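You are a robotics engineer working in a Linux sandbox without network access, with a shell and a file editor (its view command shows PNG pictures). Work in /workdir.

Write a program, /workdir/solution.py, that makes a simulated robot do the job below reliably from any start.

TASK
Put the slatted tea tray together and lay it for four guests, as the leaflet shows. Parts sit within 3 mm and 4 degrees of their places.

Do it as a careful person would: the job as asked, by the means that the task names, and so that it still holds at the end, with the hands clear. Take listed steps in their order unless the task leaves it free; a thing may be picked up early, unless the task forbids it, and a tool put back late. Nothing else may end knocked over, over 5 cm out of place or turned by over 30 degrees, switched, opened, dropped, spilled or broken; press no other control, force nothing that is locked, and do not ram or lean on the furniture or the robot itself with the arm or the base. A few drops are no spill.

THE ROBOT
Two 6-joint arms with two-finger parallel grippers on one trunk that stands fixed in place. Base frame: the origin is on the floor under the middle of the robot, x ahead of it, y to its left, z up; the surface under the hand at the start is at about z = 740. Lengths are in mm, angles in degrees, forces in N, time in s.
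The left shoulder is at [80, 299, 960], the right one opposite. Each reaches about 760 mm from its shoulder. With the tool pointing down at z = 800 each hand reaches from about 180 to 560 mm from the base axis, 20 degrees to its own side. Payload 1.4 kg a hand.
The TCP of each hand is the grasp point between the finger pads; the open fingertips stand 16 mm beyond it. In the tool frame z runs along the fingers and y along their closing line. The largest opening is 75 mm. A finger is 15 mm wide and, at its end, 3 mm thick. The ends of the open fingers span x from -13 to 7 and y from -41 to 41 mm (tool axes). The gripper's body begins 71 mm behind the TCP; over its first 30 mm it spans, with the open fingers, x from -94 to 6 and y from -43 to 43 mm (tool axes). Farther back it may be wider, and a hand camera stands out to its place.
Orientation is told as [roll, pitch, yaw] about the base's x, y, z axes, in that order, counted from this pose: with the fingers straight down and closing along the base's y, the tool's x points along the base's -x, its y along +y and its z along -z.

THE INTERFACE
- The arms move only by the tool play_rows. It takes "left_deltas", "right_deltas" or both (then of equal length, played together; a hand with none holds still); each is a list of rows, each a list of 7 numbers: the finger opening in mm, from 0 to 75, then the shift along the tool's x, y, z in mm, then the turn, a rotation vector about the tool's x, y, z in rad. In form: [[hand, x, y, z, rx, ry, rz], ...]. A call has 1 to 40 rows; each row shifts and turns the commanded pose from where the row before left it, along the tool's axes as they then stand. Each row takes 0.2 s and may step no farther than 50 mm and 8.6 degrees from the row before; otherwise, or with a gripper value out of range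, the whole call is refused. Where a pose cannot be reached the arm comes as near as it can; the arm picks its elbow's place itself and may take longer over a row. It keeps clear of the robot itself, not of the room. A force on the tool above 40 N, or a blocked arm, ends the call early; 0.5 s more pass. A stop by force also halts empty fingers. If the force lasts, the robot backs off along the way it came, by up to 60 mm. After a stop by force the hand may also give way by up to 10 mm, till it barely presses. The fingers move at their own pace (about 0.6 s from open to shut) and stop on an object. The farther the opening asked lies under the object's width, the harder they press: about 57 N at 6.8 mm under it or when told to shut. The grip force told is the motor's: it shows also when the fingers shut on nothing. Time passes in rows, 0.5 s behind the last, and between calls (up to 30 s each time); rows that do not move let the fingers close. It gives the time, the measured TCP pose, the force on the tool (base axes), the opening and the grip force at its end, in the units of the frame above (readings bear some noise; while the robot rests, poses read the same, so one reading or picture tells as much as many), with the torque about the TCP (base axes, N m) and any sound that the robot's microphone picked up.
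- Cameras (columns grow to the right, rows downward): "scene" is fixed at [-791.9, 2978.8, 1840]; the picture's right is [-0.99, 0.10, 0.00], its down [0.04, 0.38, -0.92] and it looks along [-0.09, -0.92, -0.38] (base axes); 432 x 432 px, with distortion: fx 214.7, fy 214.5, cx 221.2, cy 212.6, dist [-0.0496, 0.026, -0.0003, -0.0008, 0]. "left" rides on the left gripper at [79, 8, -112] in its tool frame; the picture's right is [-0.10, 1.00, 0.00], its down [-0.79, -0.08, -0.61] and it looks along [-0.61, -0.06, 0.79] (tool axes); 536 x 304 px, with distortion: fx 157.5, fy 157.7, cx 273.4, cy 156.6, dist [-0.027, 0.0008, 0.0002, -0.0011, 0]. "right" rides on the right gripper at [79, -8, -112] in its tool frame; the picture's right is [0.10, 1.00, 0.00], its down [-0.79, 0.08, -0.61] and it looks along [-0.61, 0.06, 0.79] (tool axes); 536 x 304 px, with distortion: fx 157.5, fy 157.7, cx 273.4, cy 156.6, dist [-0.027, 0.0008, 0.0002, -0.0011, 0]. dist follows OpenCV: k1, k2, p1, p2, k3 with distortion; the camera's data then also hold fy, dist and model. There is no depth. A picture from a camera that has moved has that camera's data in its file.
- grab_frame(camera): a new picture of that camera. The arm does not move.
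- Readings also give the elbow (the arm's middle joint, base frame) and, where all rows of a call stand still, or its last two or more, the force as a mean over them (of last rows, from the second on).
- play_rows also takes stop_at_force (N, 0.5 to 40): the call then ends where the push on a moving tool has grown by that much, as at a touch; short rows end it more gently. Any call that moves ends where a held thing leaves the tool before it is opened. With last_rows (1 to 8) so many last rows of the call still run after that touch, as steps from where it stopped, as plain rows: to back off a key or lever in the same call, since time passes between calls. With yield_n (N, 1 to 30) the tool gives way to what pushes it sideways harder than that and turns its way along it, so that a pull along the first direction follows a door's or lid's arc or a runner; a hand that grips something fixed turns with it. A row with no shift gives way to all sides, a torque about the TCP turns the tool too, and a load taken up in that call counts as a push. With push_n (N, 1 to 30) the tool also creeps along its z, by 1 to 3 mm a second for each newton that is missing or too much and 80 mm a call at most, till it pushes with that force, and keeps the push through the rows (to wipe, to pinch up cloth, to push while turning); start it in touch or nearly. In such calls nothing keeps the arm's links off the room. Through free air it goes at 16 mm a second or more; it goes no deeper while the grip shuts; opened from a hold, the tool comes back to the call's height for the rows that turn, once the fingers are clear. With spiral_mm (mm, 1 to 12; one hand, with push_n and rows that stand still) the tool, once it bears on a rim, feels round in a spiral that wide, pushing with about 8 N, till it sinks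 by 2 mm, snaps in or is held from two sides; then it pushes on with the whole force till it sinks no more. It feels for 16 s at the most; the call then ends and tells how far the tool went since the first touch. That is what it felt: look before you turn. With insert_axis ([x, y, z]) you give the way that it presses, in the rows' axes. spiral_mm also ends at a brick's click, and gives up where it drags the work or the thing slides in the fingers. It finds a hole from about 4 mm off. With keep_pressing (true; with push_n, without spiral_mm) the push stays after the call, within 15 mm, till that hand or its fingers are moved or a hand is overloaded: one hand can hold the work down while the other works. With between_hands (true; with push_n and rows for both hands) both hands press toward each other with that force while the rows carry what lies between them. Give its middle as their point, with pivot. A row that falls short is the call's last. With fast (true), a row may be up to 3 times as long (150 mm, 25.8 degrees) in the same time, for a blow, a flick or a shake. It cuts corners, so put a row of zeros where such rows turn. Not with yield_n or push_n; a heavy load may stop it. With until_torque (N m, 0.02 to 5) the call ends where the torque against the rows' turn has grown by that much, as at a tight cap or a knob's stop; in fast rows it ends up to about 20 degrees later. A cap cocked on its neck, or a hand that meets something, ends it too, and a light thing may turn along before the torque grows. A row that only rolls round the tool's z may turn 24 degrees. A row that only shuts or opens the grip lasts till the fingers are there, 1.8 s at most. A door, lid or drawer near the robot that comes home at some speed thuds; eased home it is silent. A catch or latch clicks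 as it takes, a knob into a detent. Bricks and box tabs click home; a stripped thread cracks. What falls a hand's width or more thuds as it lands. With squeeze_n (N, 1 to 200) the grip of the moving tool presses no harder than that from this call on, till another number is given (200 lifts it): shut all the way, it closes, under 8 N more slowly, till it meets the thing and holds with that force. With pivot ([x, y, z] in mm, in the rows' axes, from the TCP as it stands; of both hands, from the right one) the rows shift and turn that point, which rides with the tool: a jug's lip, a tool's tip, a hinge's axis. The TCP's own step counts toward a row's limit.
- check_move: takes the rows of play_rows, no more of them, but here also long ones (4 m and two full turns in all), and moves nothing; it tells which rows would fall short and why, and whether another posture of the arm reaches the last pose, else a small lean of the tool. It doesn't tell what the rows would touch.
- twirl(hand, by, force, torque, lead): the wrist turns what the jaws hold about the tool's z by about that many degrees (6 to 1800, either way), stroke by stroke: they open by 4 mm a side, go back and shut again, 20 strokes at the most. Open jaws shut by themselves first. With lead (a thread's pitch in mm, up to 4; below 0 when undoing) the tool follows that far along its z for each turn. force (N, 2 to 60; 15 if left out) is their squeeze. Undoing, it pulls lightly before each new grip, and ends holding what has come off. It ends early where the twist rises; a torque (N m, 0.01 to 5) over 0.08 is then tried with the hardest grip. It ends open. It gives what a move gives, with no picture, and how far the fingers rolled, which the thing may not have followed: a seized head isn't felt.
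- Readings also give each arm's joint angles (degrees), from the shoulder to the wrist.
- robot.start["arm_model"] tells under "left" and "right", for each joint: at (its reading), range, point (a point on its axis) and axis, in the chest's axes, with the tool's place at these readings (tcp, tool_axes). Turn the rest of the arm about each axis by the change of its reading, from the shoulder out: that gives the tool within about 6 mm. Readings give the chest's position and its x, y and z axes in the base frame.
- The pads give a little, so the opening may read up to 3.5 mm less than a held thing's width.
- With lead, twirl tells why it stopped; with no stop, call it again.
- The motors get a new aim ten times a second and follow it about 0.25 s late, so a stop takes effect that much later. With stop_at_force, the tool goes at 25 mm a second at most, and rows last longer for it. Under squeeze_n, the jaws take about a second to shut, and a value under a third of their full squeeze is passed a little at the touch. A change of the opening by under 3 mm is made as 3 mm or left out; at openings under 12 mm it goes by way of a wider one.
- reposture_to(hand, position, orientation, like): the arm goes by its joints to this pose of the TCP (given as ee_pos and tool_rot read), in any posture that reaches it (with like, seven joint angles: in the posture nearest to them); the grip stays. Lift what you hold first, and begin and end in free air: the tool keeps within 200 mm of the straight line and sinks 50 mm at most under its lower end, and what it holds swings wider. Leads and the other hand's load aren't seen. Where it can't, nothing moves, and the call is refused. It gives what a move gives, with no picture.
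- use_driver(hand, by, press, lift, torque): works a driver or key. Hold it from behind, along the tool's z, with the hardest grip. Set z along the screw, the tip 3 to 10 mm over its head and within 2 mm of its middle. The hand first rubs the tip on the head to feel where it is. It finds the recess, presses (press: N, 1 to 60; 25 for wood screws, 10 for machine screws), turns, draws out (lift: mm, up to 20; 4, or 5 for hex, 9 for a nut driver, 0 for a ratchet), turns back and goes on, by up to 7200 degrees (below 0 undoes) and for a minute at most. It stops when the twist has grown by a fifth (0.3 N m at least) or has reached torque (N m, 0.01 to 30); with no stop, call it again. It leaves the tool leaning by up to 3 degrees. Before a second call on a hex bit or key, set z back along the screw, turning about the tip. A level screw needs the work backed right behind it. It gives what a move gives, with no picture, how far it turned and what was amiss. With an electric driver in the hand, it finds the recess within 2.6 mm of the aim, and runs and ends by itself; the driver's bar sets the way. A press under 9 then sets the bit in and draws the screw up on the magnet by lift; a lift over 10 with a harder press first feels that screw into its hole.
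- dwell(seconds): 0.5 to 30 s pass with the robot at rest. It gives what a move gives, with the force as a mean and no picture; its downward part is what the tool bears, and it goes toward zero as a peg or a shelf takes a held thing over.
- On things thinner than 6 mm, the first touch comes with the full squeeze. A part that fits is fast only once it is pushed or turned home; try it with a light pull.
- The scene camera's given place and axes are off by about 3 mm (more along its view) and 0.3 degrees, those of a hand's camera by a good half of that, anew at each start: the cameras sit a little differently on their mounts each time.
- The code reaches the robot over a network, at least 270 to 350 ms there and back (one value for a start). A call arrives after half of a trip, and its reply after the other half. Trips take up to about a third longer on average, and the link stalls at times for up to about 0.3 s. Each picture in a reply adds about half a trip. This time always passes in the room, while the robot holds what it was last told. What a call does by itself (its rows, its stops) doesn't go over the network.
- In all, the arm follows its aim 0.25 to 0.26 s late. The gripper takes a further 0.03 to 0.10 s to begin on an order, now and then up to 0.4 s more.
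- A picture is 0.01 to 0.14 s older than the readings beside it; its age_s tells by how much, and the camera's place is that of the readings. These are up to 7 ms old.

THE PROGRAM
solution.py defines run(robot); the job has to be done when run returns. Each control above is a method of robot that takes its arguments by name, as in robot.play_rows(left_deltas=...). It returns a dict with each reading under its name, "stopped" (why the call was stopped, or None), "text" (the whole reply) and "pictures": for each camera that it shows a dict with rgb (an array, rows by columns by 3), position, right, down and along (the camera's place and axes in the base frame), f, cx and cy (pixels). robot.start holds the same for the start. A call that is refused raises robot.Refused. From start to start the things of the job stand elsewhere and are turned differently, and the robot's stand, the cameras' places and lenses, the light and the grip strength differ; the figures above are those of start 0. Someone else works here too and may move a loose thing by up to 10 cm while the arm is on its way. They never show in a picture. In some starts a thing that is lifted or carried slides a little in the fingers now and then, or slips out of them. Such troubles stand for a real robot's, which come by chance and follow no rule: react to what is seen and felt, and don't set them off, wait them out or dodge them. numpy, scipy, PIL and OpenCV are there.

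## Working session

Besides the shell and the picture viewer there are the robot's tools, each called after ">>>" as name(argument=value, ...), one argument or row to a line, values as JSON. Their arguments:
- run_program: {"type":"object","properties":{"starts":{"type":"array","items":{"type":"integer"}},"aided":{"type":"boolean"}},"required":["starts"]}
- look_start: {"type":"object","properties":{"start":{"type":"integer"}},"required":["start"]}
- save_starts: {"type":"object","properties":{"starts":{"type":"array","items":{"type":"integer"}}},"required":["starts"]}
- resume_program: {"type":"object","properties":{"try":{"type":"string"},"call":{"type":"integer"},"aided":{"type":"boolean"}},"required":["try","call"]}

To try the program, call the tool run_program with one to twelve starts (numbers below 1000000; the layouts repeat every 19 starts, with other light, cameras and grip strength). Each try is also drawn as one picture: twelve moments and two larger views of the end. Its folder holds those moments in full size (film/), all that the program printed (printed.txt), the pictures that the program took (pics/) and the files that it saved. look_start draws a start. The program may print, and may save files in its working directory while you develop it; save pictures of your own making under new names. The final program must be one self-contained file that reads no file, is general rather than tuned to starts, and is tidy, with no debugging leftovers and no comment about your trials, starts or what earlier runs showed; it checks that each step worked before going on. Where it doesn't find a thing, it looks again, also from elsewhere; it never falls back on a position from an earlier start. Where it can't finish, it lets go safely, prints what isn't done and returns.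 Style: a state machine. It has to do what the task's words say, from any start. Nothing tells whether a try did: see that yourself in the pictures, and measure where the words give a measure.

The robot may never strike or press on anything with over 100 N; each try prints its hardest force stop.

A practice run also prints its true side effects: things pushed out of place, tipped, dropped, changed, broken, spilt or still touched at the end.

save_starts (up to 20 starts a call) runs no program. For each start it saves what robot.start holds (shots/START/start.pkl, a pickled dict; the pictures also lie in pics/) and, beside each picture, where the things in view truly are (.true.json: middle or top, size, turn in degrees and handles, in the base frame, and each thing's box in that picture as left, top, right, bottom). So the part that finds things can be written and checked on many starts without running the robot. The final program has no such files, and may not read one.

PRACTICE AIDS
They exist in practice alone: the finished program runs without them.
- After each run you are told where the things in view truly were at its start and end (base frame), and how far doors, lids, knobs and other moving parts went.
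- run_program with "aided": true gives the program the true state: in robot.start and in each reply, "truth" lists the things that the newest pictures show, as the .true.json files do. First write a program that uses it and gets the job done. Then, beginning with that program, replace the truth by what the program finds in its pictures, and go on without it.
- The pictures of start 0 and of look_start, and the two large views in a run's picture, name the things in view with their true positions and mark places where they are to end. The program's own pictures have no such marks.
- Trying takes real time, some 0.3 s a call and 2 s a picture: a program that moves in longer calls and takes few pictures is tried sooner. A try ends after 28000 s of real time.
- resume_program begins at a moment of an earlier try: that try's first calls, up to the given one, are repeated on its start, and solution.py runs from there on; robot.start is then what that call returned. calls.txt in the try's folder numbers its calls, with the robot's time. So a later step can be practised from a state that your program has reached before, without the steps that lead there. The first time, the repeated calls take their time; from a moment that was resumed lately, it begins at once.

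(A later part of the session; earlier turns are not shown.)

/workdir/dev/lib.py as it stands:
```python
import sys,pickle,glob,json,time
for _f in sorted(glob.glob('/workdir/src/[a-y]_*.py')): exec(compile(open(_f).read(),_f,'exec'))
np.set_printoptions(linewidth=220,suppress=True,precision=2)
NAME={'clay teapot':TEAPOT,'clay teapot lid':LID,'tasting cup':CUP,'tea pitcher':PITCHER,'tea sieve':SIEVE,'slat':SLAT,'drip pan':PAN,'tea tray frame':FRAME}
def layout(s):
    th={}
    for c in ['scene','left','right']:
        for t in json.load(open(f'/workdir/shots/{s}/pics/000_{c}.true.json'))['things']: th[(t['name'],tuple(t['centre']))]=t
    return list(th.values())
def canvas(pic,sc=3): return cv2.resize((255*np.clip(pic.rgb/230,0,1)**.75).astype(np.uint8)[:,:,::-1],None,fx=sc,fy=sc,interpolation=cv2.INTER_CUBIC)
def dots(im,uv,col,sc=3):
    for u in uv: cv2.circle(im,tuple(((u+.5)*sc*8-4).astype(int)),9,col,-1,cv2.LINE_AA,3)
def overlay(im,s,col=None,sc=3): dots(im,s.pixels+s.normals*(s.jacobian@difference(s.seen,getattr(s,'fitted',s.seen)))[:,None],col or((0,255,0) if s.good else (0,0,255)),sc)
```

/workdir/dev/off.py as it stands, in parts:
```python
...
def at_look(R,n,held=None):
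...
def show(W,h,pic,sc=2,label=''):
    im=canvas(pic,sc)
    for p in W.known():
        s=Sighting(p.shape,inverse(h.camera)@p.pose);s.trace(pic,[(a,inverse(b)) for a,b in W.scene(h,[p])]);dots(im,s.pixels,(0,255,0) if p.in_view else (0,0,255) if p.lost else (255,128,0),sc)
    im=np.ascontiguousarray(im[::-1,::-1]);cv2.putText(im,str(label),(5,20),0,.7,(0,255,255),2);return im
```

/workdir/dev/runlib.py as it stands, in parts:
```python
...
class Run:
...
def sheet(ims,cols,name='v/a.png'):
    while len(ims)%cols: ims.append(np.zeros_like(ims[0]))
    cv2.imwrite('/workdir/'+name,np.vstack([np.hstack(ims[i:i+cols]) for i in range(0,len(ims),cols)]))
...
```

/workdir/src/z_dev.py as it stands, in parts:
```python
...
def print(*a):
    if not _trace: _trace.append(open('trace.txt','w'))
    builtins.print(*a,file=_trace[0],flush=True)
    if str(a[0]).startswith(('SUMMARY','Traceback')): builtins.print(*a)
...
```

```bash
cd /workdir; cat src/b_shapes.py
```

```text
# ------------------------------------------------------------------------------------------------------------ shapes
# An edge is a row of: point, tangent, outward direction, and colour weights under which inside is brighter than outside.

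POINT, TANGENT, OUTWARD, CONTRAST = slice(0, 3), slice(3, 6), slice(6, 9), slice(9, 12)
YELLOW, SHADED_YELLOW, DARK_RED, STEEL = (0.4, 0.7, -0.7), (-0.3, 1.3, -1.15), (-0.3, -0.9, 0.7), (-0.6, 0.0, 0.9)
CLAY, PALE, GREEN, BRIGHT, DARK = (1.1, -1.5, 0.1), (0.0, 0.3, 0.5), (-1.0, 0.7, 0.3), (0.25, 0.25, 0.25), (-0.3, -0.3, -0.3)
COLOUR = {YELLOW: "yellow", DARK_RED: "red", STEEL: "grey", CLAY: "red", GREEN: "green", DARK: "grey"}


def edges(points, tangents, outward, contrast):
    return np.hstack(np.broadcast_arrays(points, tangents, np.array(outward, float), np.array(contrast, float)))


def line(a, b, outward, contrast, step=5.0):
    return edges(*resample([a, b], step), outward, contrast)


def rectangle(x, y, z, contrast, corner=2.0, step=5.0):
    return np.vstack([line((corner - x, s * y, z), (x - corner, s * y, z), (0, s, 0), contrast, step) for s in (-1, 1)]
                     + [line((s * x, corner - y, z), (s * x, y - corner, z), (s, 0, 0), contrast, step) for s in (-1, 1)])


def facing(E, eye):
    """Which edges have a wall under them that the eye does more than graze."""
    return (unit(eye - E[:, POINT]) * E[:, OUTWARD]).sum(1) > 0.16


def loop(radius, z, n=40):
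    """Points and tangents round the z axis; the radius is a number or a function of the angle."""
    def at(angle):
        r = radius(wrap(angle)) if callable(radius) else radius
        return np.c_[r * np.cos(np.radians(angle)), r * np.sin(np.radians(angle)), np.full(n, z)]
    angle = np.arange(n) * 360.0 / n
    return at(angle), unit(at(angle + 1) - at(angle - 1))


def tube(curve, thickness, eye, side, contrast):
    """One side of the outline of a round bar that follows a curve; on a loop, side 1 is the outer one."""
    points, tangents = curve
    outward = side * unit(np.cross(tangents, eye - points))
    return edges(points + outward * np.reshape(thickness, (-1, 1)), tangents, outward, contrast)


def outer_edge(ring, thickness, eye, contrast):
    """The outer side of a level loop, seen from above or from below."""
    return tube(ring, thickness, eye, 1 if eye[2] > ring[0][0, 2] else -1, contrast)


def box_distance(P, middle, half):
    d = np.abs(P - middle) - half
    return length(np.maximum(d, 0)) + np.minimum(d.max(-1), 0)


class Lathe:
    """A solid of revolution, given as (radius, height) from the bottom up."""

    def __init__(self, *profile):
        self.r, self.z = np.array(profile, float).T
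        self.samples, along = resample(profile, 1.0)
        self.normals = np.c_[along[:, 1], -along[:, 0]]
        self.foot = loop(np.interp(2, self.z, self.r), 2, 28)

    def distance(self, P):
        slope = np.interp(P[..., 2], self.samples[:, 1], np.maximum(self.normals[:, 0], 0.6))
        side = (length(P[..., :2]) - np.interp(P[..., 2], self.z, self.r)) * slope
        ends = np.maximum(P[..., 2] - self.z[-1], self.z[0] - P[..., 2])
        return np.hypot(np.maximum(side, 0), np.maximum(ends, 0)) + np.minimum(np.maximum(side, ends), 0)

    def outline(self, eye, contrast, step=3.5):
        (r, z), (nr, nz) = self.samples.T, self.normals.T
        cosine = (nr * r + nz * (z - eye[2])) / (nr * length(eye[:2]) + 1e-9)
        seen = (np.abs(cosine) < 0.985) & (z > 3)
        rows = [outer_edge(self.foot, 0, eye, contrast) if eye[2] < 0.45 * length(eye) else np.zeros((0, 12))]
        for side in (-1, 1) if seen.sum() > 2 else ():
            angle = np.arctan2(eye[1], eye[0]) + side * np.arccos(cosine[seen])
            ring = np.c_[np.cos(angle), np.sin(angle)]
            points, normals = np.c_[ring * r[seen, None], z[seen]], np.c_[ring * nr[seen, None], nz[seen]]
            run = np.r_[0, np.cumsum(length(np.diff(points, axis=0)))]
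            keep = np.unique(run // step, return_index=True)[1]
            rows.append(edges(points, unit(np.cross(normals, eye - points)), normals, contrast)[keep])
        return np.vstack(rows)


class Shape:
    """A kind of part, standing on z = 0. Its period is the turn after which it looks the same (0: any turn), its waist
    the height of the middle of what one sees of it, its skin a grid of points on its upper side and its surface a cloud
    all round it. Its rests are the leans at which it lies still. In its place it may cover the rim of another kind."""
    count, period, covers, rests, most_lean = 1, 0, (), (0,), 180

    def __init__(self):
        x, y = (np.linspace(-h, h, int(h / 0.75) + 1) for h in self.half)
        skin = np.stack(np.meshgrid(x, y, self.height + 1.0), -1).reshape(-1, 3)
        falling = np.arange(len(skin))
        while len(falling):
            gap = self.distance(skin[falling])
            falling = falling[(gap > 0.3) & (skin[falling, 2] > 0)]
            skin[falling, 2] -= np.maximum(0.25, 0.8 * self.distance(skin[falling]))
        self.skin = skin[skin[:, 2] > 0]
        self.middle = np.array([0, 0, self.height / 2])
        self.wobble = 57 / np.array([max(self.half[1], self.height / 2), max(self.half[0], self.height / 2), max(self.half)])
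        rng = np.random.default_rng(0)
        cloud = self.middle + rng.uniform(-1, 1, (50000, 3)) * (*self.half, self.height / 2)
        self.surface = cloud[np.abs(self.distance(cloud) + 0.5) < 0.7][:4000]
        self.extremes = np.unique(self.surface[(self.surface @ rng.normal(size=(3, 150))).argmax(0)], axis=0)

    def backs(self, E, eye, T=np.eye(4)):
        """Which edges the eye sees in front of this shape; T leads from their axes to the shape's."""
        points = apply(T, E[:, POINT] + E[:, OUTWARD])[:, None]
        return self.distance(points + unit(points - eye) * np.arange(5.0, 60, 5)[:, None]).min(1, initial=1.0) < 0

    def rim(self, curve, thickness, eye):
        E = outer_edge(curve, thickness, eye, self.contrast)
        own = self.backs(E, eye)
        E[own, POINT] -= 0.35 * E[own, OUTWARD]
        E[own, CONTRAST] = BRIGHT
        return E[~own | self.opens_to(eye)]

    def opens_to(self, eye):
        return eye[2] - self.height > 0.15 * length(eye)

    def flanks(self, E, eye):
        return E[~self.backs(E, eye)]


class Frame(Shape):
    name, half, height, waist, period, contrast = "frame", (136, 88), 48, 24, 180, DARK_RED
    inner, ledge, ledge_top, floor = (120.3, 80.4), 69.5, 36.0, 7.8

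    def __init__(self):
        super().__init__()
        ledges = [line((x - 14, s * self.ledge, self.ledge_top), (x + 14, s * self.ledge, self.ledge_top), (0, s, 0), BRIGHT, 9)
                  for x in range(-100, 101, 40) for s in (-1, 1)]
        inner = np.vstack([rectangle(*self.inner, self.height - 0.4, BRIGHT, 4, 7), *ledges])
        inner[:, OUTWARD] *= -1
        self.brinks = np.vstack([inner, rectangle(135.8, 88.2, self.height - 0.4, BRIGHT, 4, 9)])

    def distance(self, P):
        block = box_distance(P, (0, 0, self.height / 2), (*self.half, self.height / 2))
        well = box_distance(P, (0, 0, self.floor + 500), (self.inner[0], self.ledge, 500))
        pockets = box_distance(P, (0, 0, self.ledge_top + 500), (*self.inner, 500))
        return np.maximum(block, -np.minimum(well, pockets))

    def outline(self, eye, up):
        """The border against the table, and the edges at which a light top meets a dark wall."""
        top, foot = (rectangle(135.6, 88.1, z, self.contrast, 4, 7) for z in (self.height - 0.4, 0.4))
        return np.vstack([top[~facing(top, eye)], foot[facing(top, eye)], self.brinks[facing(self.brinks, eye)]])


class Pan(Shape):
    name, half, height, waist, period, contrast = "drip pan", (117, 67), 25, 20, 180, STEEL
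    wall, fin, most_lean = 22.5, (29.0, 3.0), 35

    def distance(self, P):
        walls = box_distance(P[..., :2], 0, self.half) + 0.3 * (self.wall - P[..., 2])
        shell = np.maximum(np.maximum(walls, np.abs(P[..., 2] - self.wall / 2) - self.wall / 2), np.minimum(-walls, P[..., 2]) - 2)
        return np.minimum(shell, box_distance(P, (0, 0, self.height / 2), (*self.fin, self.height / 2)))

    def outline(self, eye, up):
        return rectangle(*self.half, self.wall, self.contrast, 14, 6)


class Slat(Shape):
    name, half, height, waist, period, contrast, count, covers = "slat", (15, 79), 12, 11, 180, YELLOW, 6, Frame
    rests, most_lean = (0, 90), 110

    def distance(self, P):
        return box_distance(P, (0, 0, self.height / 2), (*self.half, self.height / 2))

    def outline(self, eye, up):
        """The border round the faces that are turned up, since only these stand out from the table."""
        half, normals = np.array([14.85, 78.9, 6]), np.vstack([np.eye(3), -np.eye(3)])
        lit = (normals @ up > 0.13) & (normals @ (eye - self.middle) > np.tile(half, 2)) | (normals @ up == np.abs(up).max())
        sides = [(self.middle + (a + b) * half, np.cross(a, b) * (half - 2), b) for a, b in product(normals[lit], normals[~lit])]
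        E = np.vstack([line(at - along, at + along, outward, self.contrast, 5.5) for at, along, outward in sides if along.any()])
        E[facing(E, eye) & (E[:, OUTWARD][:, 1] != 0) & (length(eye) < 220), CONTRAST] = BRIGHT
        shaded = E[(E[:, POINT][:, 1] * np.sign(eye[1]) < -78) & (length(eye) < 220)]
        shaded[:, CONTRAST] = SHADED_YELLOW
        return np.vstack([E, shaded])


class Teapot(Shape):
    name, half, height, waist, period, contrast = "teapot", (59, 29), 57, 27, 360, CLAY
    body = Lathe((17, 0), (24, 6), (27.7, 13), (28.8, 20), (28, 30), (23.7, 43), (19.8, 53), (19.5, 57))
    spout = resample([(25.8, 0, 22), (36, 0, 25), (43.1, 0, 33.9), (47.3, 0, 45.4), (54.2, 0, 54.6)], 3.5)
    handle = resample([(-22.7, 0, 42.8), (-34, 0, 47.5), (-46, 0, 45.7), (-52, 0, 35), (-48.5, 0, 25), (-40.2, 0, 17.6),
                       (-27.5, 0, 15)], 3.5)
    bars = ((spout, np.linspace(6.5, 3.2, len(spout[0]))), (handle, np.full(len(handle[0]), 3.2)))
    mouth, rests = loop(17.9, 56.4, 28), (0, 72, 94, 110, 180)

    def distance(self, P):
        d = self.body.distance(P)
        for (points, _), thickness in self.bars:
            d = np.minimum(d, (length(P[..., None, :] - points[::2]) - thickness[::2]).min(-1))
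        return d

    def outline(self, eye, up):
        bars = [tube(curve, thickness, eye, side, CLAY) for curve, thickness in self.bars for side in (-1, 1)]
        border = self.flanks(np.vstack([self.body.outline(eye, CLAY), outer_edge(self.mouth, 1.3, eye, CLAY), *bars]), eye)
        return np.vstack([border, tube(self.mouth, 1.3, eye, -1, (0.7, 0, 0))]) if self.opens_to(eye) else border


class Pitcher(Shape):
    name, half, height, waist, period, contrast = "pitcher", (32, 28), 66, 36, 360, GREEN
    body = Lathe((19, 0), (22.4, 6), (26.6, 14), (28.1, 22), (26.9, 34), (25.5, 48), (24.6, 57), (25.5, 66))
    mouth, rests = loop(lambda angle: 24.3 + 6.1 * np.exp(-(angle / 17) ** 2), 66.3, 56), (0, 94, 180)

    def distance(self, P):
        return np.minimum(self.body.distance(P), length(P - (27, 0, 62)) - 4)

    def outline(self, eye, up):
        inner = tube(self.mouth, 1.5, eye, -1, BRIGHT)
        return np.vstack([self.flanks(self.body.outline(eye, GREEN), eye), self.rim(self.mouth, 1.2, eye),
                          inner[(inner[:, POINT][:, :2] @ unit(eye[:2]) > -5) & self.opens_to(eye)]])


class Sieve(Shape):
    name, half, height, waist, contrast, covers, plug = "sieve", (29, 29), 26, 25, STEEL, Pitcher, 14
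    body = Lathe((16, 0), (19, 13.5), (27.5, 14.5), (29, 26))
    mouth, rests = loop(28.6, 26.3, 44), (0, 50, 180)

    def distance(self, P):
        return self.body.distance(P)

    def outline(self, eye, up):
        mouth = outer_edge(self.mouth, 0.7, eye, STEEL)
        return mouth if eye[2] > 0 else self.flanks(np.vstack([mouth, self.body.outline(eye, STEEL)]), eye)


class Lid(Shape):
    name, half, height, waist, contrast, covers, plug = "lid", (21, 21), 29, 11, CLAY, Teapot, 8
    body = Lathe((15.5, 0), (15.5, 8), (21, 8.2), (21, 10.5), (5, 17), (4.5, 18), (6, 21), (6, 26), (4, 29))
    brim, dome, rests = loop(19.9, 8.8, 36), loop(12, 14, 12)[0], (0, 130)

    def distance(self, P):
        return self.body.distance(P)

    def outline(self, eye, up):
        if not self.opens_to(eye):
            return self.flanks(np.vstack([outer_edge(self.brim, 1.2, eye, CLAY), self.body.outline(eye, CLAY)]), eye)
        ray = unit(eye - (0, 0, 23))
        across = unit(np.cross(UP, ray))
        angle = np.radians(np.linspace(-60, 60, 7))[:, None]
        outward = np.cos(angle) * np.cross(across, ray) + np.sin(angle) * across
        return np.vstack([tube(self.brim, 1.2, eye, 1, CLAY), edges((0, 0, 23) + 7 * outward, np.cross(ray, outward), outward, DARK)])


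class Cup(Shape):
    name, half, height, waist, contrast, count = "cup", (24, 24), 32, 23, STEEL, 4
    body = Lathe((12.5, 0), (12.5, 3), (16.9, 6), (21, 12), (21.4, 20), (22.7, 27), (24.2, 32))
    mouth, rests = loop(23.1, 32.2, 36), (0, 55, 80, 180)

    def distance(self, P):
        return self.body.distance(P)

    def outline(self, eye, up):
        return np.vstack([self.flanks(self.body.outline(eye, STEEL), eye), self.rim(self.mouth, 1.2, eye)])


SHAPES = FRAME, PAN, SLAT, TEAPOT, PITCHER, SIEVE, LID, CUP = (
    Frame(), Pan(), Slat(), Teapot(), Pitcher(), Sieve(), Lid(), Cup())


class Gripper:
    """A gripper in its tool frame; the right one mirrors the left. A section is (z, least x, most x, least y, most y)."""
    contrast = DARK

    def __init__(self, sign):
        self.sign = sign

    def solids(self, opening):
        """Both fingers, the near rack, the body, the far rack, the wrist and the camera, as corners of runs of sections."""
        h = opening / 2
        finger = np.array([(16, -5, 6.5, h, h + 3), (-10, -23, 6.5, h, h + 7.7), (-40, -45, 6.5, h, h + 20.5),
                           (-48, -94, 6.5, h, h + 25), (-70, -94, 6.5, h, h + 25)])
        solids = [finger, finger * (1, 1, 1, -1, -1), [(-62, -12, 5, h - 35, h), (-75, -12, 5, h - 35, h)],
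                  [(-71, -94, 4, -37, 43), (-92, -94, 4, -37, 43), (-135, -76, -12, -32, 32)],
                  [(-62, -94, -76, -h, 35 - h), (-75, -94, -76, -h, 35 - h)],
                  [(-135, -80, -8, -36, 36), (-215, -105, 5, -50, 50)],
                  [(-100, 64, 86, -8, 24), (-118, 64, 96, -8, 24), (-145, -10, 80, -16, 24)]]
        return [np.array([[(x0, y0, z), (x1, y0, z), (x1, y1, z), (x0, y1, z)] for z, x0, x1, y0, y1 in solid])
                * (1, self.sign, 1) for solid in solids]

    def cloud(self, opening):
        """Points all over the surface, denser towards the fingertips."""
        points = []
        for solid in self.solids(opening):
            for a, b in zip(solid, solid[1:]):
                step = 5 if a[0, 2] > 0 else 12 if a[0, 2] > -50 else 22
                for share in np.linspace(0, 1, int(abs(a[0, 2] - b[0, 2]) / step) + 2):
                    ring = a + (b - a) * share
                    points += [np.linspace(p, q, int(length(p - q) / step) + 1, endpoint=False)
                               for p, q in zip(ring, np.roll(ring, -1, 0))]
        return np.unique(np.vstack(points).round(1), axis=0)

    def outline(self, eye, up):
        """What the hand's own camera sees of the wide open gripper."""
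        E = np.vstack([line(a, b, outward, DARK, 3.0) for a, b, outward in GRIPPER_EDGES])
        E[:, 1:9:3] *= self.sign
        return E

    def distance(self, P):
        return np.full(P.shape[:-1], np.inf)


GRIPPER_EDGES = (
    ((6.2, -40.8, 14.8), (6.2, -44.7, -7.2), (0, -1, 0)), ((6.2, -46.0, -12.2), (6.2, -62.1, -50.7), (0, -1, 0)),
    ((6.2, 40.9, 14.8), (6.2, 44.8, -7.2), (0, 1, 0)), ((6.2, 46.1, -12.2), (6.2, 60.2, -46.2), (0, 1, 0)),
    ((6.2, -39.4, 16.3), (6.2, -37.8, 16.3), (0, 0, 1)), ((6.2, 39.8, 16.3), (6.2, 38.2, 16.3), (0, 0, 1)),
    ((-6.8, -36.5, 10.3), (-42.8, -37.1, -39.2), (0, 1, 0)), ((-8.8, 36.9, 6.8), (-32.8, 37.5, -29.2), (0, -1, 0)),
    ((2.2, -63.6, -60.7), (-28.8, -63.4, -60.7), (0, -1, 0)), ((2.2, 62.2, -69.2), (-22.8, 62.1, -69.2), (0, 1, 0)),
    ((6.2, 61.4, -51.2), (6.2, 61.4, -66.2), (0, 1, 0)), ((5.2, 2.3, -65.2), (5.2, 2.6, -71.2), (0, -1, 0)),
    ((5.2, 6.2, -62.2), (5.2, 24.2, -62.1), (0, 0, 1)), ((3.2, -17.8, -71.9), (3.2, 0.2, -71.9), (0, 0, 1)))


def hidden(shape, points, eye, margin):
    """Which points the shape hides from the eye, or nearly so; all are in the shape's own axes."""
    way = eye - points
    way[np.abs(way) < 1e-6] = 1e-6
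    low, high = np.r_[-np.array(shape.half), 0] - 2, np.r_[shape.half, shape.height] + 2
    a, b = (low - points) / way, (high - points) / way
    first = np.maximum(np.minimum(a, b).max(1), 3 / length(way))
    last = np.minimum(np.maximum(a, b).min(1), 1)
    hit = np.flatnonzero(first < last)
    share = first[hit, None] + (last - first)[hit, None] * np.linspace(0, 1, 16) ** 1.5
    allowed = np.minimum(margin, 0.15 * share * length(way)[hit, None] - 1.2)
    result = np.zeros(len(points), bool)
    result[hit] = (shape.distance(points[hit, None] + way[hit, None] * share[..., None]) < allowed).any(1)
    return result
```

```bash
cd /workdir; awk '/^ *[0-9]+s/{t=$1+0} t>=462 && t<=532' runs/029_start113/trace.txt | cut -c1-200;  awk '/^ *[0-9]+s/{t=$1+0} t>=735 && t<=780' runs/029_start113/trace.txt | cut -c1-200; cat dev/off.py; cat dev/slaterr.py
```

```text
   462s reach slat 5 left fam 0 at [581.  179.1 739.7] lean 1 tilt 1 to ('slat 5', array([394.7, 304.6]))
    294 l see  7F P0.93   grasp [ -2.  -16.4  50.6   0.3  -0.7  -0.3] M[581.3 178.9 745.7] L1 T[601.0, 156.0, 746.0] -2.0 0
   472s grasp 
    296 l see  6F P0.96   grasp [ 0.5  3.3 24.5 -2.4 -0.6 -0.1] M[588.1 178.1 745.8] L1 T[601.0, 156.0, 746.0] -2.0 0
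    299 l see  5  P0.93   grasp [-0.9  4.2 19.4 -2.7 -0.3 -0.3] M[587.7 178.3 745.8] L1 T[601.0, 156.0, 746.0] -2.0 0
    302 l see  5  P0.90   grasp [-1.7  6.4 19.  -3.2 -0.5  0.2] M[588.1 178.3 745.8] L1 T[601.0, 156.0, 746.0] -2.0 0
    305 l see  6F P0.93   grasp [-1.3  4.7 20.3 -3.1 -0.4  0.1] M[586.4 177.7 745.8] L1 T[601.0, 156.0, 746.0] -2.0 0
    307 l see  6F P0.85   grasp [-0.3  1.   1.  -2.2 -0.3 -0.2] M[585.6 177.4 745.8] L1 T[601.0, 156.0, 746.0] -2.0 0
   493s carry width 29.4
    310 l see  6F P0.88   inhand [-0.8  0.1  2.4  1.5  0.3 -0.1]
    312 l see 10F P0.98   est [ 4.1  4.9 32.5] yaw -0.3 lean 3.0 TRUE [ 5.  5. 35.] yaw 0.0 tilt 2 inhand [-1.3  0.   2.   1.6  1.8 -0.2]
   499s set_down 
    314 l see 10F P0.98   est [ 0.8 -0.6 13.3] yaw 0.0 lean 0.4 TRUE [ 1.  0. 16.] yaw 0.0 tilt 2 inhand [-0.9 -0.1  1.9  1.6  2.  -0.2]
    317 l see 10F P0.98   est [ 0.5 -1.  15.2] yaw 0.3 lean 0.1 TRUE [ 1. -1. 18.] yaw 0.0 tilt 2 inhand [-0.6 -0.2  1.8  1.7  2.  -0.1]
    320 l see 10F P1.00   est [-0.3 -2.2 14.1] yaw 0.1 lean 0.3 TRUE [ 0. -2. 16.] yaw 0.0 tilt 2 inhand [-0.3 -0.2  1.7  1.7  1.9 -0.1]
    323 l see 10F P0.91   est [-0.3  0.8 15.4] yaw 0.2 lean 0.1 TRUE [ 0.  1. 18.] yaw 0.0 tilt 2 inhand [-0.2 -0.3  1.6  1.6  1.8 -0.1]
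    326 l see 10F P0.88   est [ 0.1  1.2 18.5] yaw 0.1 lean 0.3 TRUE [ 1.  1. 21.] yaw 0.0 tilt 1 inhand [-0.2 -0.3  1.5  1.6  1.7 -0. ]
    329 l see 10F P0.93   est [ 0.2 -0.3 16.6] yaw -0.2 lean 0.3 TRUE [ 1. -1. 19.] yaw 0.0 tilt 2 inhand [-0.1 -0.3  1.4  1.5  1.7 -0. ]
    331 l see 10F P0.88   est [ 0.1 -1.9  2.2] yaw 0.2 lean 1.6 TRUE [ 1. -2.  6.] yaw 0.0 tilt 4 inhand [ 0.  -0.3  1.4  1.5  0.5 -0. ]
   525s check width 32.2
    335 l see  9F P0.91   est [ 0.2 -2.   2.6] yaw 0.1 lean 1.5 TRUE [ 1. -2.  6.] yaw 0.0 tilt 4 M[393.9 303.9 785.5] L2 T[418.0, 289.0, 788.0] -90.0 4
    337 l see 10F P0.90   est [ 0.1 -1.8  2.5] yaw 0.1 lean 1.5 TRUE [ 1. -2.  6.] yaw 0.0 tilt 4 M[394.  303.9 785.4] L2 T[418.0, 289.0, 788.0] -90.0 4
   736s set_down 
    483 l see  7F --   est [1.1 2.  5.1] yaw 0.1 lean 0.4 TRUE [1. 1. 6.] yaw 2.0 tilt 1 inhand [ 1.5  0.2  0.7 -0.7 -0.3  0. ]
    486 l see  7F --   est [0.2 1.5 6.7] yaw 0.2 lean 0.3 TRUE [0. 1. 7.] yaw 2.0 tilt 1 inhand [ 1.5  0.2  0.7 -0.7 -0.3  0. ]
    489 l see  7F --   est [-1.1 -3.5  9.9] yaw -0.1 lean 0.8 TRUE [-1. -3. 10.] yaw 2.0 tilt 1 inhand [ 1.5  0.2  0.7 -0.7 -0.3  0. ]
    492 l see  7F --   est [-0.   1.2  5.6] yaw 0.0 lean 0.4 TRUE [0. 1. 6.] yaw 2.0 tilt 1 inhand [ 1.5  0.2  0.7 -0.7 -0.3  0. ]
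    495 l see  7F --   est [-0.5 -0.8  9.2] yaw 0.0 lean 0.3 TRUE [-1. -1. 10.] yaw 2.0 tilt 1 inhand [ 1.5  0.2  0.7 -0.7 -0.3  0. ]
    498 l see  7F --   est [-0.3  0.7  5.7] yaw -0.3 lean 0.2 TRUE [0. 0. 6.] yaw 1.0 tilt 1 inhand [ 1.5  0.2  0.7 -0.7 -0.3  0. ]
    500 l see  8F P0.54   est [ 0.3 -0.2  3. ] yaw 0.6 lean 3.3 TRUE [ 1. -2.  4.] yaw 2.0 tilt 5 inhand [ 2.   0.1  0.8 -1.3 -3.8  0.9]
   768s check width 64.9
    504 l see 10F P0.86   est [ 2.1 -2.9  0.1] yaw 1.7 lean 0.2 TRUE [ 1. -3.  3.] yaw 2.0 tilt 4 M[433.5 310.7 821.5] L1 T[458.0, 291.0, 824.0] 92.0 4
    506 l see 11F P0.95   est [ 2.2 -3.2  0.1] yaw 2.2 lean 0.3 TRUE [ 1. -3.  3.] yaw 2.0 tilt 4 M[433.8 310.7 821.5] L1 T[458.0, 291.0, 824.0] 92.0 4
    508 l see 11F P0.81   est [ 2.2 -3.4  0.1] yaw 2.7 lean 0.3 TRUE [ 1. -3.  3.] yaw 2.0 tilt 4 M[434.1 310.7 821.5] L1 T[458.0, 291.0, 824.0] 92.0 4
    510 l see 11F P0.83   est [ 2.  -3.4  0.2] yaw 2.4 lean 0.4 TRUE [ 1. -3.  3.] yaw 2.0 tilt 4 M[434.2 310.4 821.6] L1 T[458.0, 291.0, 824.0] 92.0 4
   779s reach pitcher left fam 0 at [433.8 310.5 788.6] lean 1 tilt 1 to ('pitcher', array([430.4, 308.3]))
    512 l see 11F P0.87   est [ 2.1 -3.4  0.2] yaw 2.6 lean 0.4 TRUE [ 1. -3.  3.] yaw 2.0 tilt 4 grasp [ -2.    3.  102.8  -0.5  -0.6  -0.3] M[434.2 310.3 821.6] L1 T[458.0, 291.0, 824.0] 92.0 4
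# offline state at a logged look
from runlib import *
from plan import Fake
_st=pickle.load(open('/workdir/shots/8/start.pkl','rb'))
def at_look(R,n,held=None):
    l=R.looks[n];H={k:Hand(Fake(_st),k) for k in('left','right')};W=World(list(H.values()));h=H[l['side']]
    h.read([c[2] for c in R.calls[:n] if l['side']+'_ee_pos' in c[2]][-1]);h.mount=l['mount'];h.errors[OFFSET]=difference(h.pose,l['cam']@inverse(l['mount']));h.width=l['width']
    W.covariance*=0.02
    for sh,T,v,lost in R.parts(n):
        p=[p for p in W.of(sh) if p.local is None][0];p.local,p.in_view,p.misses,p.hits=T,v,int(lost),3;W.forget(p,np.arange(6),[.7,.7,.2,.2,.2,1])
    if held:
        p=min([p for p in W.of(held) if p.local is not None],key=lambda p:length(p.pose[:3,3]-h.pose[:3,3]));W.attach(p,h)
    pic=R.pic(n);h.picture=lambda shot=None:pic
    return W,h,pic
def show(W,h,pic,sc=2,label=''):
    im=canvas(pic,sc)
    for p in W.known():
        s=Sighting(p.shape,inverse(h.camera)@p.pose);s.trace(pic,[(a,inverse(b)) for a,b in W.scene(h,[p])]);dots(im,s.pixels,(0,255,0) if p.in_view else (0,0,255) if p.lost else (255,128,0),sc)
    im=np.ascontiguousarray(im[::-1,::-1]);cv2.putText(im,str(label),(5,20),0,.7,(0,255,255),2);return im
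import re,glob,sys,numpy as np
out=[]
for d in sorted(sum((glob.glob(f'/workdir/runs/{p}*') for p in sys.argv[1:]),[])):
    goal=state=None;row=[]
    for l in open(d+'/trace.txt'):
        m=re.match(r' *(\d+)s (\w+) (.*)',l)
        if m:
            state=m[2]
            if state=='reach': goal=m[3].split(' left')[0].split(' right')[0];first=True
            if state=='feel_in' and row: row[-1]+='f'
            continue
        m=re.search(r'(\d+) [lr] see.*est \[([^]]*)\].*TRUE \[([^]]*)\]',l)
        if m and state=='set_down' and goal.startswith('slat') and first:
            e,t=(np.array(m[i].split(),float) for i in(2,3));first=False;dy=t[1]-e[1];row.append(f'{dy:.0f}'+(f'@{m[1]}' if abs(dy)>2.5 else ''))
    print(d[-12:],*row)
```

```bash
cd /workdir; cat src/c_vision.py
```

```text
# ------------------------------------------------------------------------------------------------------------ vision

WOOD = np.array([128.0, 112.0, 92.0], np.float32)


def chroma(rgb):
    """Redness (against green) and coolness (blue against red) of each pixel."""
    r, g, b = np.moveaxis(np.log(rgb), -1, 0)
    return r - g + 0.85 * (b - g), b - r


class Picture:
    """A hand camera's picture, with its colours balanced on the table's wood and the gripper masked out."""

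    def __init__(self, shot, wood):
        self.focal, self.middle = np.array([shot["f"], shot["fy"]]), np.array([shot["cx"], shot["cy"]])
        self.distortion = np.array(shot["dist"], float)
        self.up = np.array([shot[axis][2] for axis in ("right", "down", "along")])
        rgb = shot["rgb"].astype(np.float32)
        self.size = np.array(rgb.shape[1::-1])
        soft = cv2.GaussianBlur(rgb, (0, 0), 1.0) + 2
        redness, coolness = chroma(soft)
        brown = (np.abs(redness + 0.025) < 0.07) & (np.abs(coolness + 0.4) < 0.27)
        self.wood = np.median(soft[brown], 0) if brown.sum() > 1500 else wood
        self.rgb = cv2.GaussianBlur(rgb, (0, 0), 0.6) * (WOOD / self.wood)
        redness, coolness = chroma(soft / self.wood)
        self.light = soft[..., 1] / self.wood[1]
        self.colours = {"red": (redness > 0.09) & (coolness < 0.45),
                        "yellow": (redness < -0.07) & (coolness < 0.2) & (self.light > 0.9),
                        "green": (redness < -0.15) & (coolness > 0.22),
                        "grey": (np.abs(redness) < 0.09) & (coolness > 0.25),
                        "wood": (np.abs(redness) < 0.06) & (np.abs(coolness) < 0.2) & (self.light > 0.45)}
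        self.pale = self.colours["grey"] & (self.light > 1.2)
        self.blind, self.opening, self.mount = np.zeros(rgb.shape[:2], np.uint8), 0.0, np.eye(4)

    def project(self, Q):
        xy = Q[..., :2] / np.maximum(Q[..., 2:], 1.0)
        k1, k2, p1, p2, k3 = self.distortion
        x, y = xy[..., 0], xy[..., 1]
        r2 = np.minimum(x * x + y * y, 8)
        bend = np.stack([2 * p1 * x * y + p2 * (r2 + 2 * x * x), p1 * (r2 + 2 * y * y) + 2 * p2 * x * y], -1)
        return (xy * (1 + r2 * (k1 + r2 * (k2 + r2 * k3)))[..., None] + bend) * self.focal + self.middle

    def rays(self, pixels):
        rays = np.c_[(pixels - self.middle) / self.focal, np.ones(len(pixels))] * 100
        for _ in range(6):
            rays[:, :2] += (pixels - self.project(rays)) / self.focal * 100
        return unit(rays)

    def paint(self, image, Q, value):
        """Fill the convex hull of points, given in the camera's axes."""
        Q = Q[Q[:, 2] > 10]
        if len(Q) > 2:
            corners = np.clip(self.project(Q), -3000, 3000).round().astype(np.int32)
            cv2.fillConvexPoly(image, cv2.convexHull(corners), value)

    def mask(self, gripper, opening, mount):
        self.opening, self.mount = opening, mount
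        for solid in gripper.solids(opening)[:4]:
            for a, b in zip(solid, solid[1:]):
                self.paint(self.blind, apply(inverse(mount), np.vstack([a, b])), 1)
        self.blind = cv2.dilate(self.blind, np.ones((7, 7), np.uint8))

    def lookup(self, image, pixels):
        at = np.clip(pixels.round(), 0, self.size - 1).astype(int)
        return image[at[..., 1], at[..., 0]]

    def shows(self, Q):
        pixels = self.project(Q)
        inside = (Q[:, 2] > 20) & (pixels > 3).all(1) & (pixels < self.size - 4).all(1)
        x, y, z = apply(self.mount, Q).T
        between_fingers = (np.abs(y) < self.opening / 2 - 1) & (self.opening > 25) & (x > -35) & (z > -45) & (z < 5)
        in_front = (x > 8) & (z < 10) | between_fingers
        return inside & (in_front | (self.lookup(self.blind, pixels) == 0))

    def steps(self, pixels, normals, contrast, reach):
        """The three likeliest colour steps along each normal: their offsets and their heights."""
        offsets = np.arange(-reach - 1, reach + 1.01, 0.5)
        across = pixels[:, None] + offsets[:, None] * normals[:, None]
        along = normals[:, None, ::-1] * (1, -1)
        colours = sum(cv2.remap(self.rgb, (across + k * along).astype(np.float32), None, cv2.INTER_CUBIC,
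                                borderMode=cv2.BORDER_REPLICATE) for k in (-1, 0, 1)) / 3
        profile = (colours * contrast[:, None]).sum(2)
        fall = profile[:, :-2] - profile[:, 2:]
        before, here, after = fall[:, :-2], fall[:, 1:-1], fall[:, 2:]
        height = np.where((here >= before) & (here > after) & (here > 2.5), here, 0)
        place = offsets[2:-2] + 0.25 * (before - after) / np.minimum(before - 2 * here + after, -1e-6)
        best = np.argsort(-np.sqrt(height) / (1 + (offsets[2:-2] / reach) ** 2), axis=1)[:, :3]
        return np.take_along_axis(place * (height > 0), best, 1), np.take_along_axis(height, best, 1)


class Sighting:
    """A shape at a pose in the camera's axes, and how well the picture bears it out."""

    def __init__(self, shape, seen):
        self.shape, self.seen, self.fitted = shape, seen, seen
        self.eye = inverse(seen)[:3, 3]

    def trace(self, picture, others):
        """Keep the edges in view, and find how they move in the picture when the shape moves."""
        E = self.shape.outline(self.eye, picture.up @ self.seen[:3, :3])
        Q = apply(self.seen, E[:, POINT])
        keep = picture.shows(Q)
        if not isinstance(self.shape, Gripper):
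            keep &= ~hidden(self.shape, E[:, POINT], self.eye, -0.7)
        for shape, back in others:
            if keep.any():
                keep[keep] = ~hidden(shape, apply(back, Q[keep]), back[:3, 3], 1.5)
            if isinstance(self.shape, shape.covers):
                keep &= shape.distance(apply(back, Q)) > 3.5
            if self.shape is LID and shape is TEAPOT:
                backed = shape.backs(E, back[:3, 3], back @ self.seen) & (E[:, CONTRAST] == CLAY).all(1)
                E[backed, POINT] -= 0.7 * E[backed, OUTWARD]
                E[backed, CONTRAST] = PALE
        self.share = keep.mean()
        self.edges = E = E[keep]
        Q = apply(self.seen, E[:, POINT])
        self.pixels = picture.project(Q)
        slope = np.stack([picture.project(Q + 0.01 * axis) - self.pixels for axis in self.seen[:3, :3].T], -1) * 100
        along, outward = (slope @ E[:, TANGENT, None])[..., 0], (slope @ E[:, OUTWARD, None])[..., 0]
        self.normals = unit(along[:, ::-1] * (1, -1))
        self.normals *= np.where((self.normals * outward).sum(1) < 0, -1, 1)[:, None]
        self.border = (E[:, CONTRAST] == self.shape.contrast).all(1)
        against_wall = (unit(Q) @ picture.up > -0.3) & picture.lookup(picture.pale, self.pixels + 5 * self.normals)
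        E[self.border & against_wall, CONTRAST] = DARK
        self.flow = np.concatenate([slope, np.radians(np.cross(E[:, None, POINT], slope))], -1)
        self.jacobian = (self.normals[:, None] @ self.flow)[:, 0]
        self.weight = np.minimum(1, 1.3 * length(along))

    def judge(self, picture, offset, weight, found):
        """Sum the edges up into what they say about the pose, and into the share that agrees in the worst direction."""
        J = self.jacobian
        self.information, self.pull = J.T @ (J * weight[:, None]), J.T @ (weight * offset)
        self.amount = self.weight.sum()
        planar = J[:, [0, 1, 5]] * (1, 1, 60 / max(self.shape.half)) if hasattr(self.shape, "half") else J[:, :3]
        whole, agreeing = (planar.T @ (planar * w[:, None]) + 0.3 * np.eye(3) for w in (self.weight, self.weight * found))
        self.support = np.linalg.eigvals(np.linalg.solve(whole, agreeing)).real.min()
        self.agreement = (self.weight * found).sum() / (self.amount + 1e-6)
        colour = picture.colours[COLOUR[self.shape.contrast]]
        inside, outside = (picture.lookup(colour, (self.pixels + d * self.normals)[self.border]) for d in (-2.5, 3))
        self.inside, self.outside = (a.sum() / (len(a) + 1e-6) for a in (inside, outside))
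        self.hollow = (self.shape is LID and LID.opens_to(self.eye)
                       and np.median(picture.lookup(picture.light, picture.project(apply(self.seen, LID.dome)))) < 0.33)

    def overlaps(self, other):
        """Whether both take the same patch of the picture for their own."""
        ours, theirs = (cv2.convexHull(s.pixels.astype(np.float32)) for s in (self, other))
        areas = sorted(map(cv2.contourArea, (ours, theirs)))
        return cv2.intersectConvexConvex(ours, theirs)[0] > 0.45 * areas[1]

    @property
    def good(self):
        return self.amount > 6 and self.support > 0.33 and self.agreement > 0.5 and not self.hollow


def pieces(mask):
    """The patches in a mask, both whole and cut apart at their necks."""
    found = []
    for size, least in ((1, 25), (7, 8), (13, 3), (21, 3)):
        disc = cv2.getStructuringElement(cv2.MORPH_ELLIPSE, (size, size))
        _, labels, stats, middles = cv2.connectedComponentsWithStats(cv2.erode(mask, disc))
        for label in np.flatnonzero(stats[1:, cv2.CC_STAT_AREA] > least) + 1:
            if all(length(middles[label] - middle) > 6 for middle in found):
                found.append(middles[label])
                yield cv2.dilate((labels == label).astype(np.uint8), disc)


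def rough_alignment(picture, sightings, covariance):
    """The likely motion that best lays the outlines round patches of their own colour."""
    root = np.linalg.cholesky(covariance + 1e-6 * np.eye(len(covariance)))
    rng, probes = np.random.default_rng(0), []
    stride = 1 + sum(len(s.pixels) for s in sightings) // 250
    for i, s in enumerate(sightings):
        image = cv2.blur(picture.colours[COLOUR[s.shape.contrast]].astype(np.float32), (5, 5))
        probes.append((image, s.pixels[::stride], s.normals[::stride], s.flow[::stride] @ root[6 * i:6 * i + 6]))
    flow = np.vstack([p[3].reshape(-1, len(root)) for p in probes])
    axes = np.linalg.svd(flow, full_matrices=False)[2][:6].T
    best = np.zeros((1, axes.shape[1]))
    for count, spread in ((1500, 1.0), (600, 0.3), (400, 0.12)):
        tries = np.vstack([best, best[rng.integers(len(best), size=count)] + spread * rng.normal(size=(count, best.shape[1]))])
        score = -0.6 * (tries ** 2).sum(1)
        for image, pixels, normals, flow in probes:
            moved = pixels + np.moveaxis(flow @ axes @ tries.T, -1, 0)
            score += (picture.lookup(image, moved - 2.5 * normals) - picture.lookup(image, moved + 2.5 * normals)).sum(1)
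        best = tries[np.argsort(-score)[:12]]
    return root @ axes @ best[0]


def align(picture, guesses, covariance, others=()):
    """Fit outlines to a picture. Guesses and others are (shape, pose in the camera's axes); others only hide things."""
    n = len(guesses)
    x = np.zeros(6 * n)

    def traced():
        sightings = [Sighting(shape, seen @ nudge(x[6 * i:6 * i + 6])) for i, (shape, seen) in enumerate(guesses)]
        backs = [(s.shape, inverse(s.seen)) for s in sightings] + [(shape, inverse(seen)) for shape, seen in others]
        for i, s in enumerate(sightings):
            s.trace(picture, backs[:i] + backs[i + 1:])
        return sightings, np.concatenate([np.full(len(s.pixels), i) for i, s in enumerate(sightings)])

    sightings, owner = traced()
    if len(owner) < 6:
        for s in sightings:
            s.judge(picture, *np.zeros((3, len(s.pixels))))
        return sightings
    blocks = covariance.reshape(n, 6, n, 6)[np.arange(n), :, np.arange(n)]
    doubt = np.concatenate([np.sqrt(((s.jacobian @ b) * s.jacobian).sum(1)) for s, b in zip(sightings, blocks)])
    if np.median(doubt) > 3:
        x = rough_alignment(picture, sightings, covariance)
        sightings, owner = traced()
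    for stage, width in enumerate((np.clip(np.percentile(doubt, 90), 1.5, 3.5), 1.2)):
        if stage:
            sightings, owner = traced()
        if not len(owner):
            break
        J, pixels, normals, density = (np.concatenate([getattr(s, a) for s in sightings])
                                       for a in ("jacobian", "pixels", "normals", "weight"))
        contrast = np.vstack([s.edges[:, CONTRAST] for s in sightings])
        places, heights = picture.steps(pixels, normals, contrast, round(2.5 * width))
        trust = (heights / (heights + 5)) ** 2 * np.sqrt(heights / (heights.max(1, keepdims=True) + 1e-6))
        full = np.zeros((len(J), n, 6))
        full[np.arange(len(J)), owner] = J
        full, start = full.reshape(len(J), -1), x.copy()
        for blur in np.geomspace(width, 0.7, 9):
            miss = places - (full @ (x - start))[:, None]
            likely = trust / (1 + (miss / blur) ** 2 / 3) ** 3
            offset = (likely * places).sum(1) / (likely.sum(1) + 1e-9)
            weight = density * likely.sum(1) / (likely.sum(1) + 0.15) / blur ** 2
            information = full.T @ (full * weight[:, None])
            x = covariance @ np.linalg.solve(np.eye(6 * n) + information @ covariance,
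                                             full.T @ (weight * offset) + information @ start)
    for i, s in enumerate(sightings):
        if not len(owner):
            s.judge(picture, *np.zeros((3, 0)))
            continue
        own = owner == i
        found = ((np.abs(miss[own]) < 0.8 + 0.4 * length(J[own, :3])[:, None]) & (heights[own] > 3)).any(1)
        s.judge(picture, offset[own], weight[own], found)
        s.fitted = s.seen @ nudge((x - start)[6 * i:6 * i + 6])
    return sightings
```

```bash
cd /workdir/dev; cat runlib.py | head -60; cat > t8.py <<'E'
from off import *
R=Run('029_start113');ims=[]
for n in (331,335,337):
    W,h,pic=at_look(R,n);im=show(W,h,pic,3,n);ims.append(im[100:800,400:1250])
cv2.imwrite('../v/a.png',np.hstack(ims[1:]))
E
python3 t8.py
```

```text
from lib import *
from PIL import Image
class Run:
    def __init__(s,name):
        s.dir=f'/workdir/runs/{name}';s.L=pickle.load(open(s.dir+'/log.pkl','rb'));s.looks={l['n']:l for l in s.L['looks'] if l['n']}
        files=sorted([f for f in glob.glob(s.dir+'/pics/*.png') if '/000_' not in f],key=lambda f:int(f.split('/')[-1].split('_')[0]));s.calls=[c for c in s.L['log'] if isinstance(c[2],dict)]
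        grabs=[i+1 for i,c in enumerate(s.calls) if c[0]=='grab_frame'];s.file=dict(zip(grabs,files))
        if len(files)!=len(grabs): print('COUNT',len(files),len(grabs))
    def pic(s,n):
        l=s.looks[n];side=l['side'];shot=dict(s.calls[n-1][2]['pictures'][side]);shot['rgb']=np.array(Image.open(s.file[n]).convert('RGB'))
        p=Picture(shot,WOOD);p.mask(Gripper(1 if side=='left' else -1),l['width'],l['mount']);return p
    def parts(s,n):
        by={x.name:x for x in SHAPES};return [(by[a],T,v,lost) for a,T,v,lost in s.looks[n]['parts']]
    def draw(s,n,sc=3,crop=None,mark=True):
        p=s.pic(n);im=canvas(p,sc);back=inverse(s.looks[n]['cam']);P=s.parts(n)
        for i,(sh,T,v,lost) in enumerate(P if mark else []):
            g=Sighting(sh,back@T);g.trace(p,[(a,inverse(back@b)) for j,(a,b,_,l) in enumerate(P) if j!=i and not l]);dots(im,g.pixels,(0,255,0) if v else (0,0,255) if lost else (255,128,0),sc)
        if crop: im=im[crop[1]*sc:crop[3]*sc,crop[0]*sc:crop[2]*sc]
        return np.ascontiguousarray(im[::-1,::-1])
def sheet(ims,cols,name='v/a.png'):
    while len(ims)%cols: ims.append(np.zeros_like(ims[0]))
    cv2.imwrite('/workdir/'+name,np.vstack([np.hstack(ims[i:i+cols]) for i in range(0,len(ims),cols)]))
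if __name__=='__main__':
    R=Run(sys.argv[1]);mode=sys.argv[2];ns=[int(a) for a in sys.argv[3:]]
    ims=[R.draw(n,*((6,(213,90,333,200)) if mode[0]=='c' else (3,(150,50,400,250)) if mode[0]=='m' else (2,None) if mode[0]=='s' else (3,None)),mark=not mode.endswith('-')) for n in ns]
    for im,n in zip(ims,ns): cv2.putText(im,str(n),(5,20),0,.7,(0,255,255),2)
    sheet(ims,min(len(ims),2) if mode[0] in 'cms' else 1)
```

View /workdir/v/a.png

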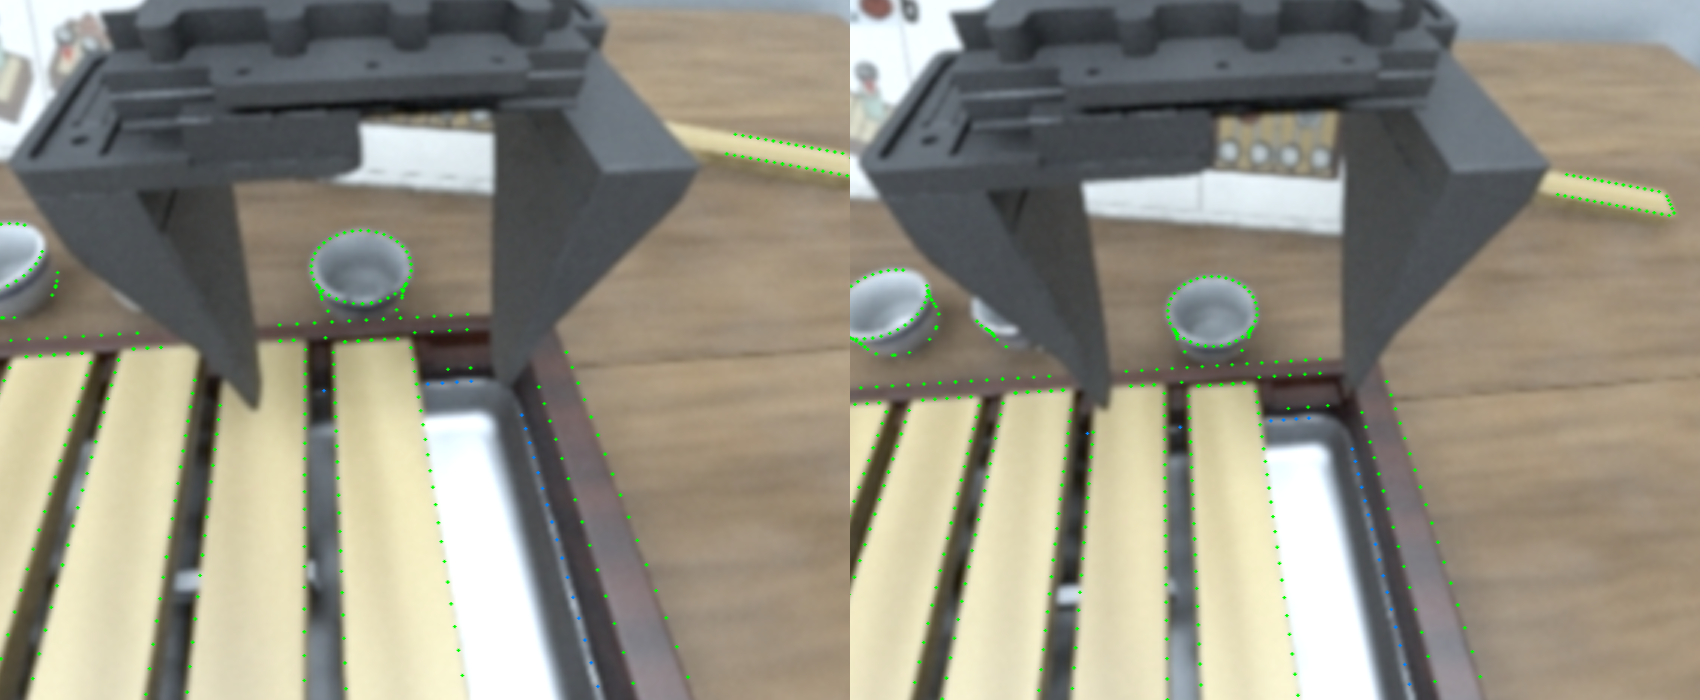

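```bash
cd /workdir/dev; cat > t8.py <<'E'
from off import *
R=Run('029_start113');ims=[]
for n in (331,335,337,339,342):
    if n not in R.looks: continue
    W,h,pic=at_look(R,n);im=show(W,h,pic,3,n);ims.append(im[400:,400:1250])
print(len(ims))
sheet(ims[:4],2)
E
python3 t8.py
```

```text
4
```

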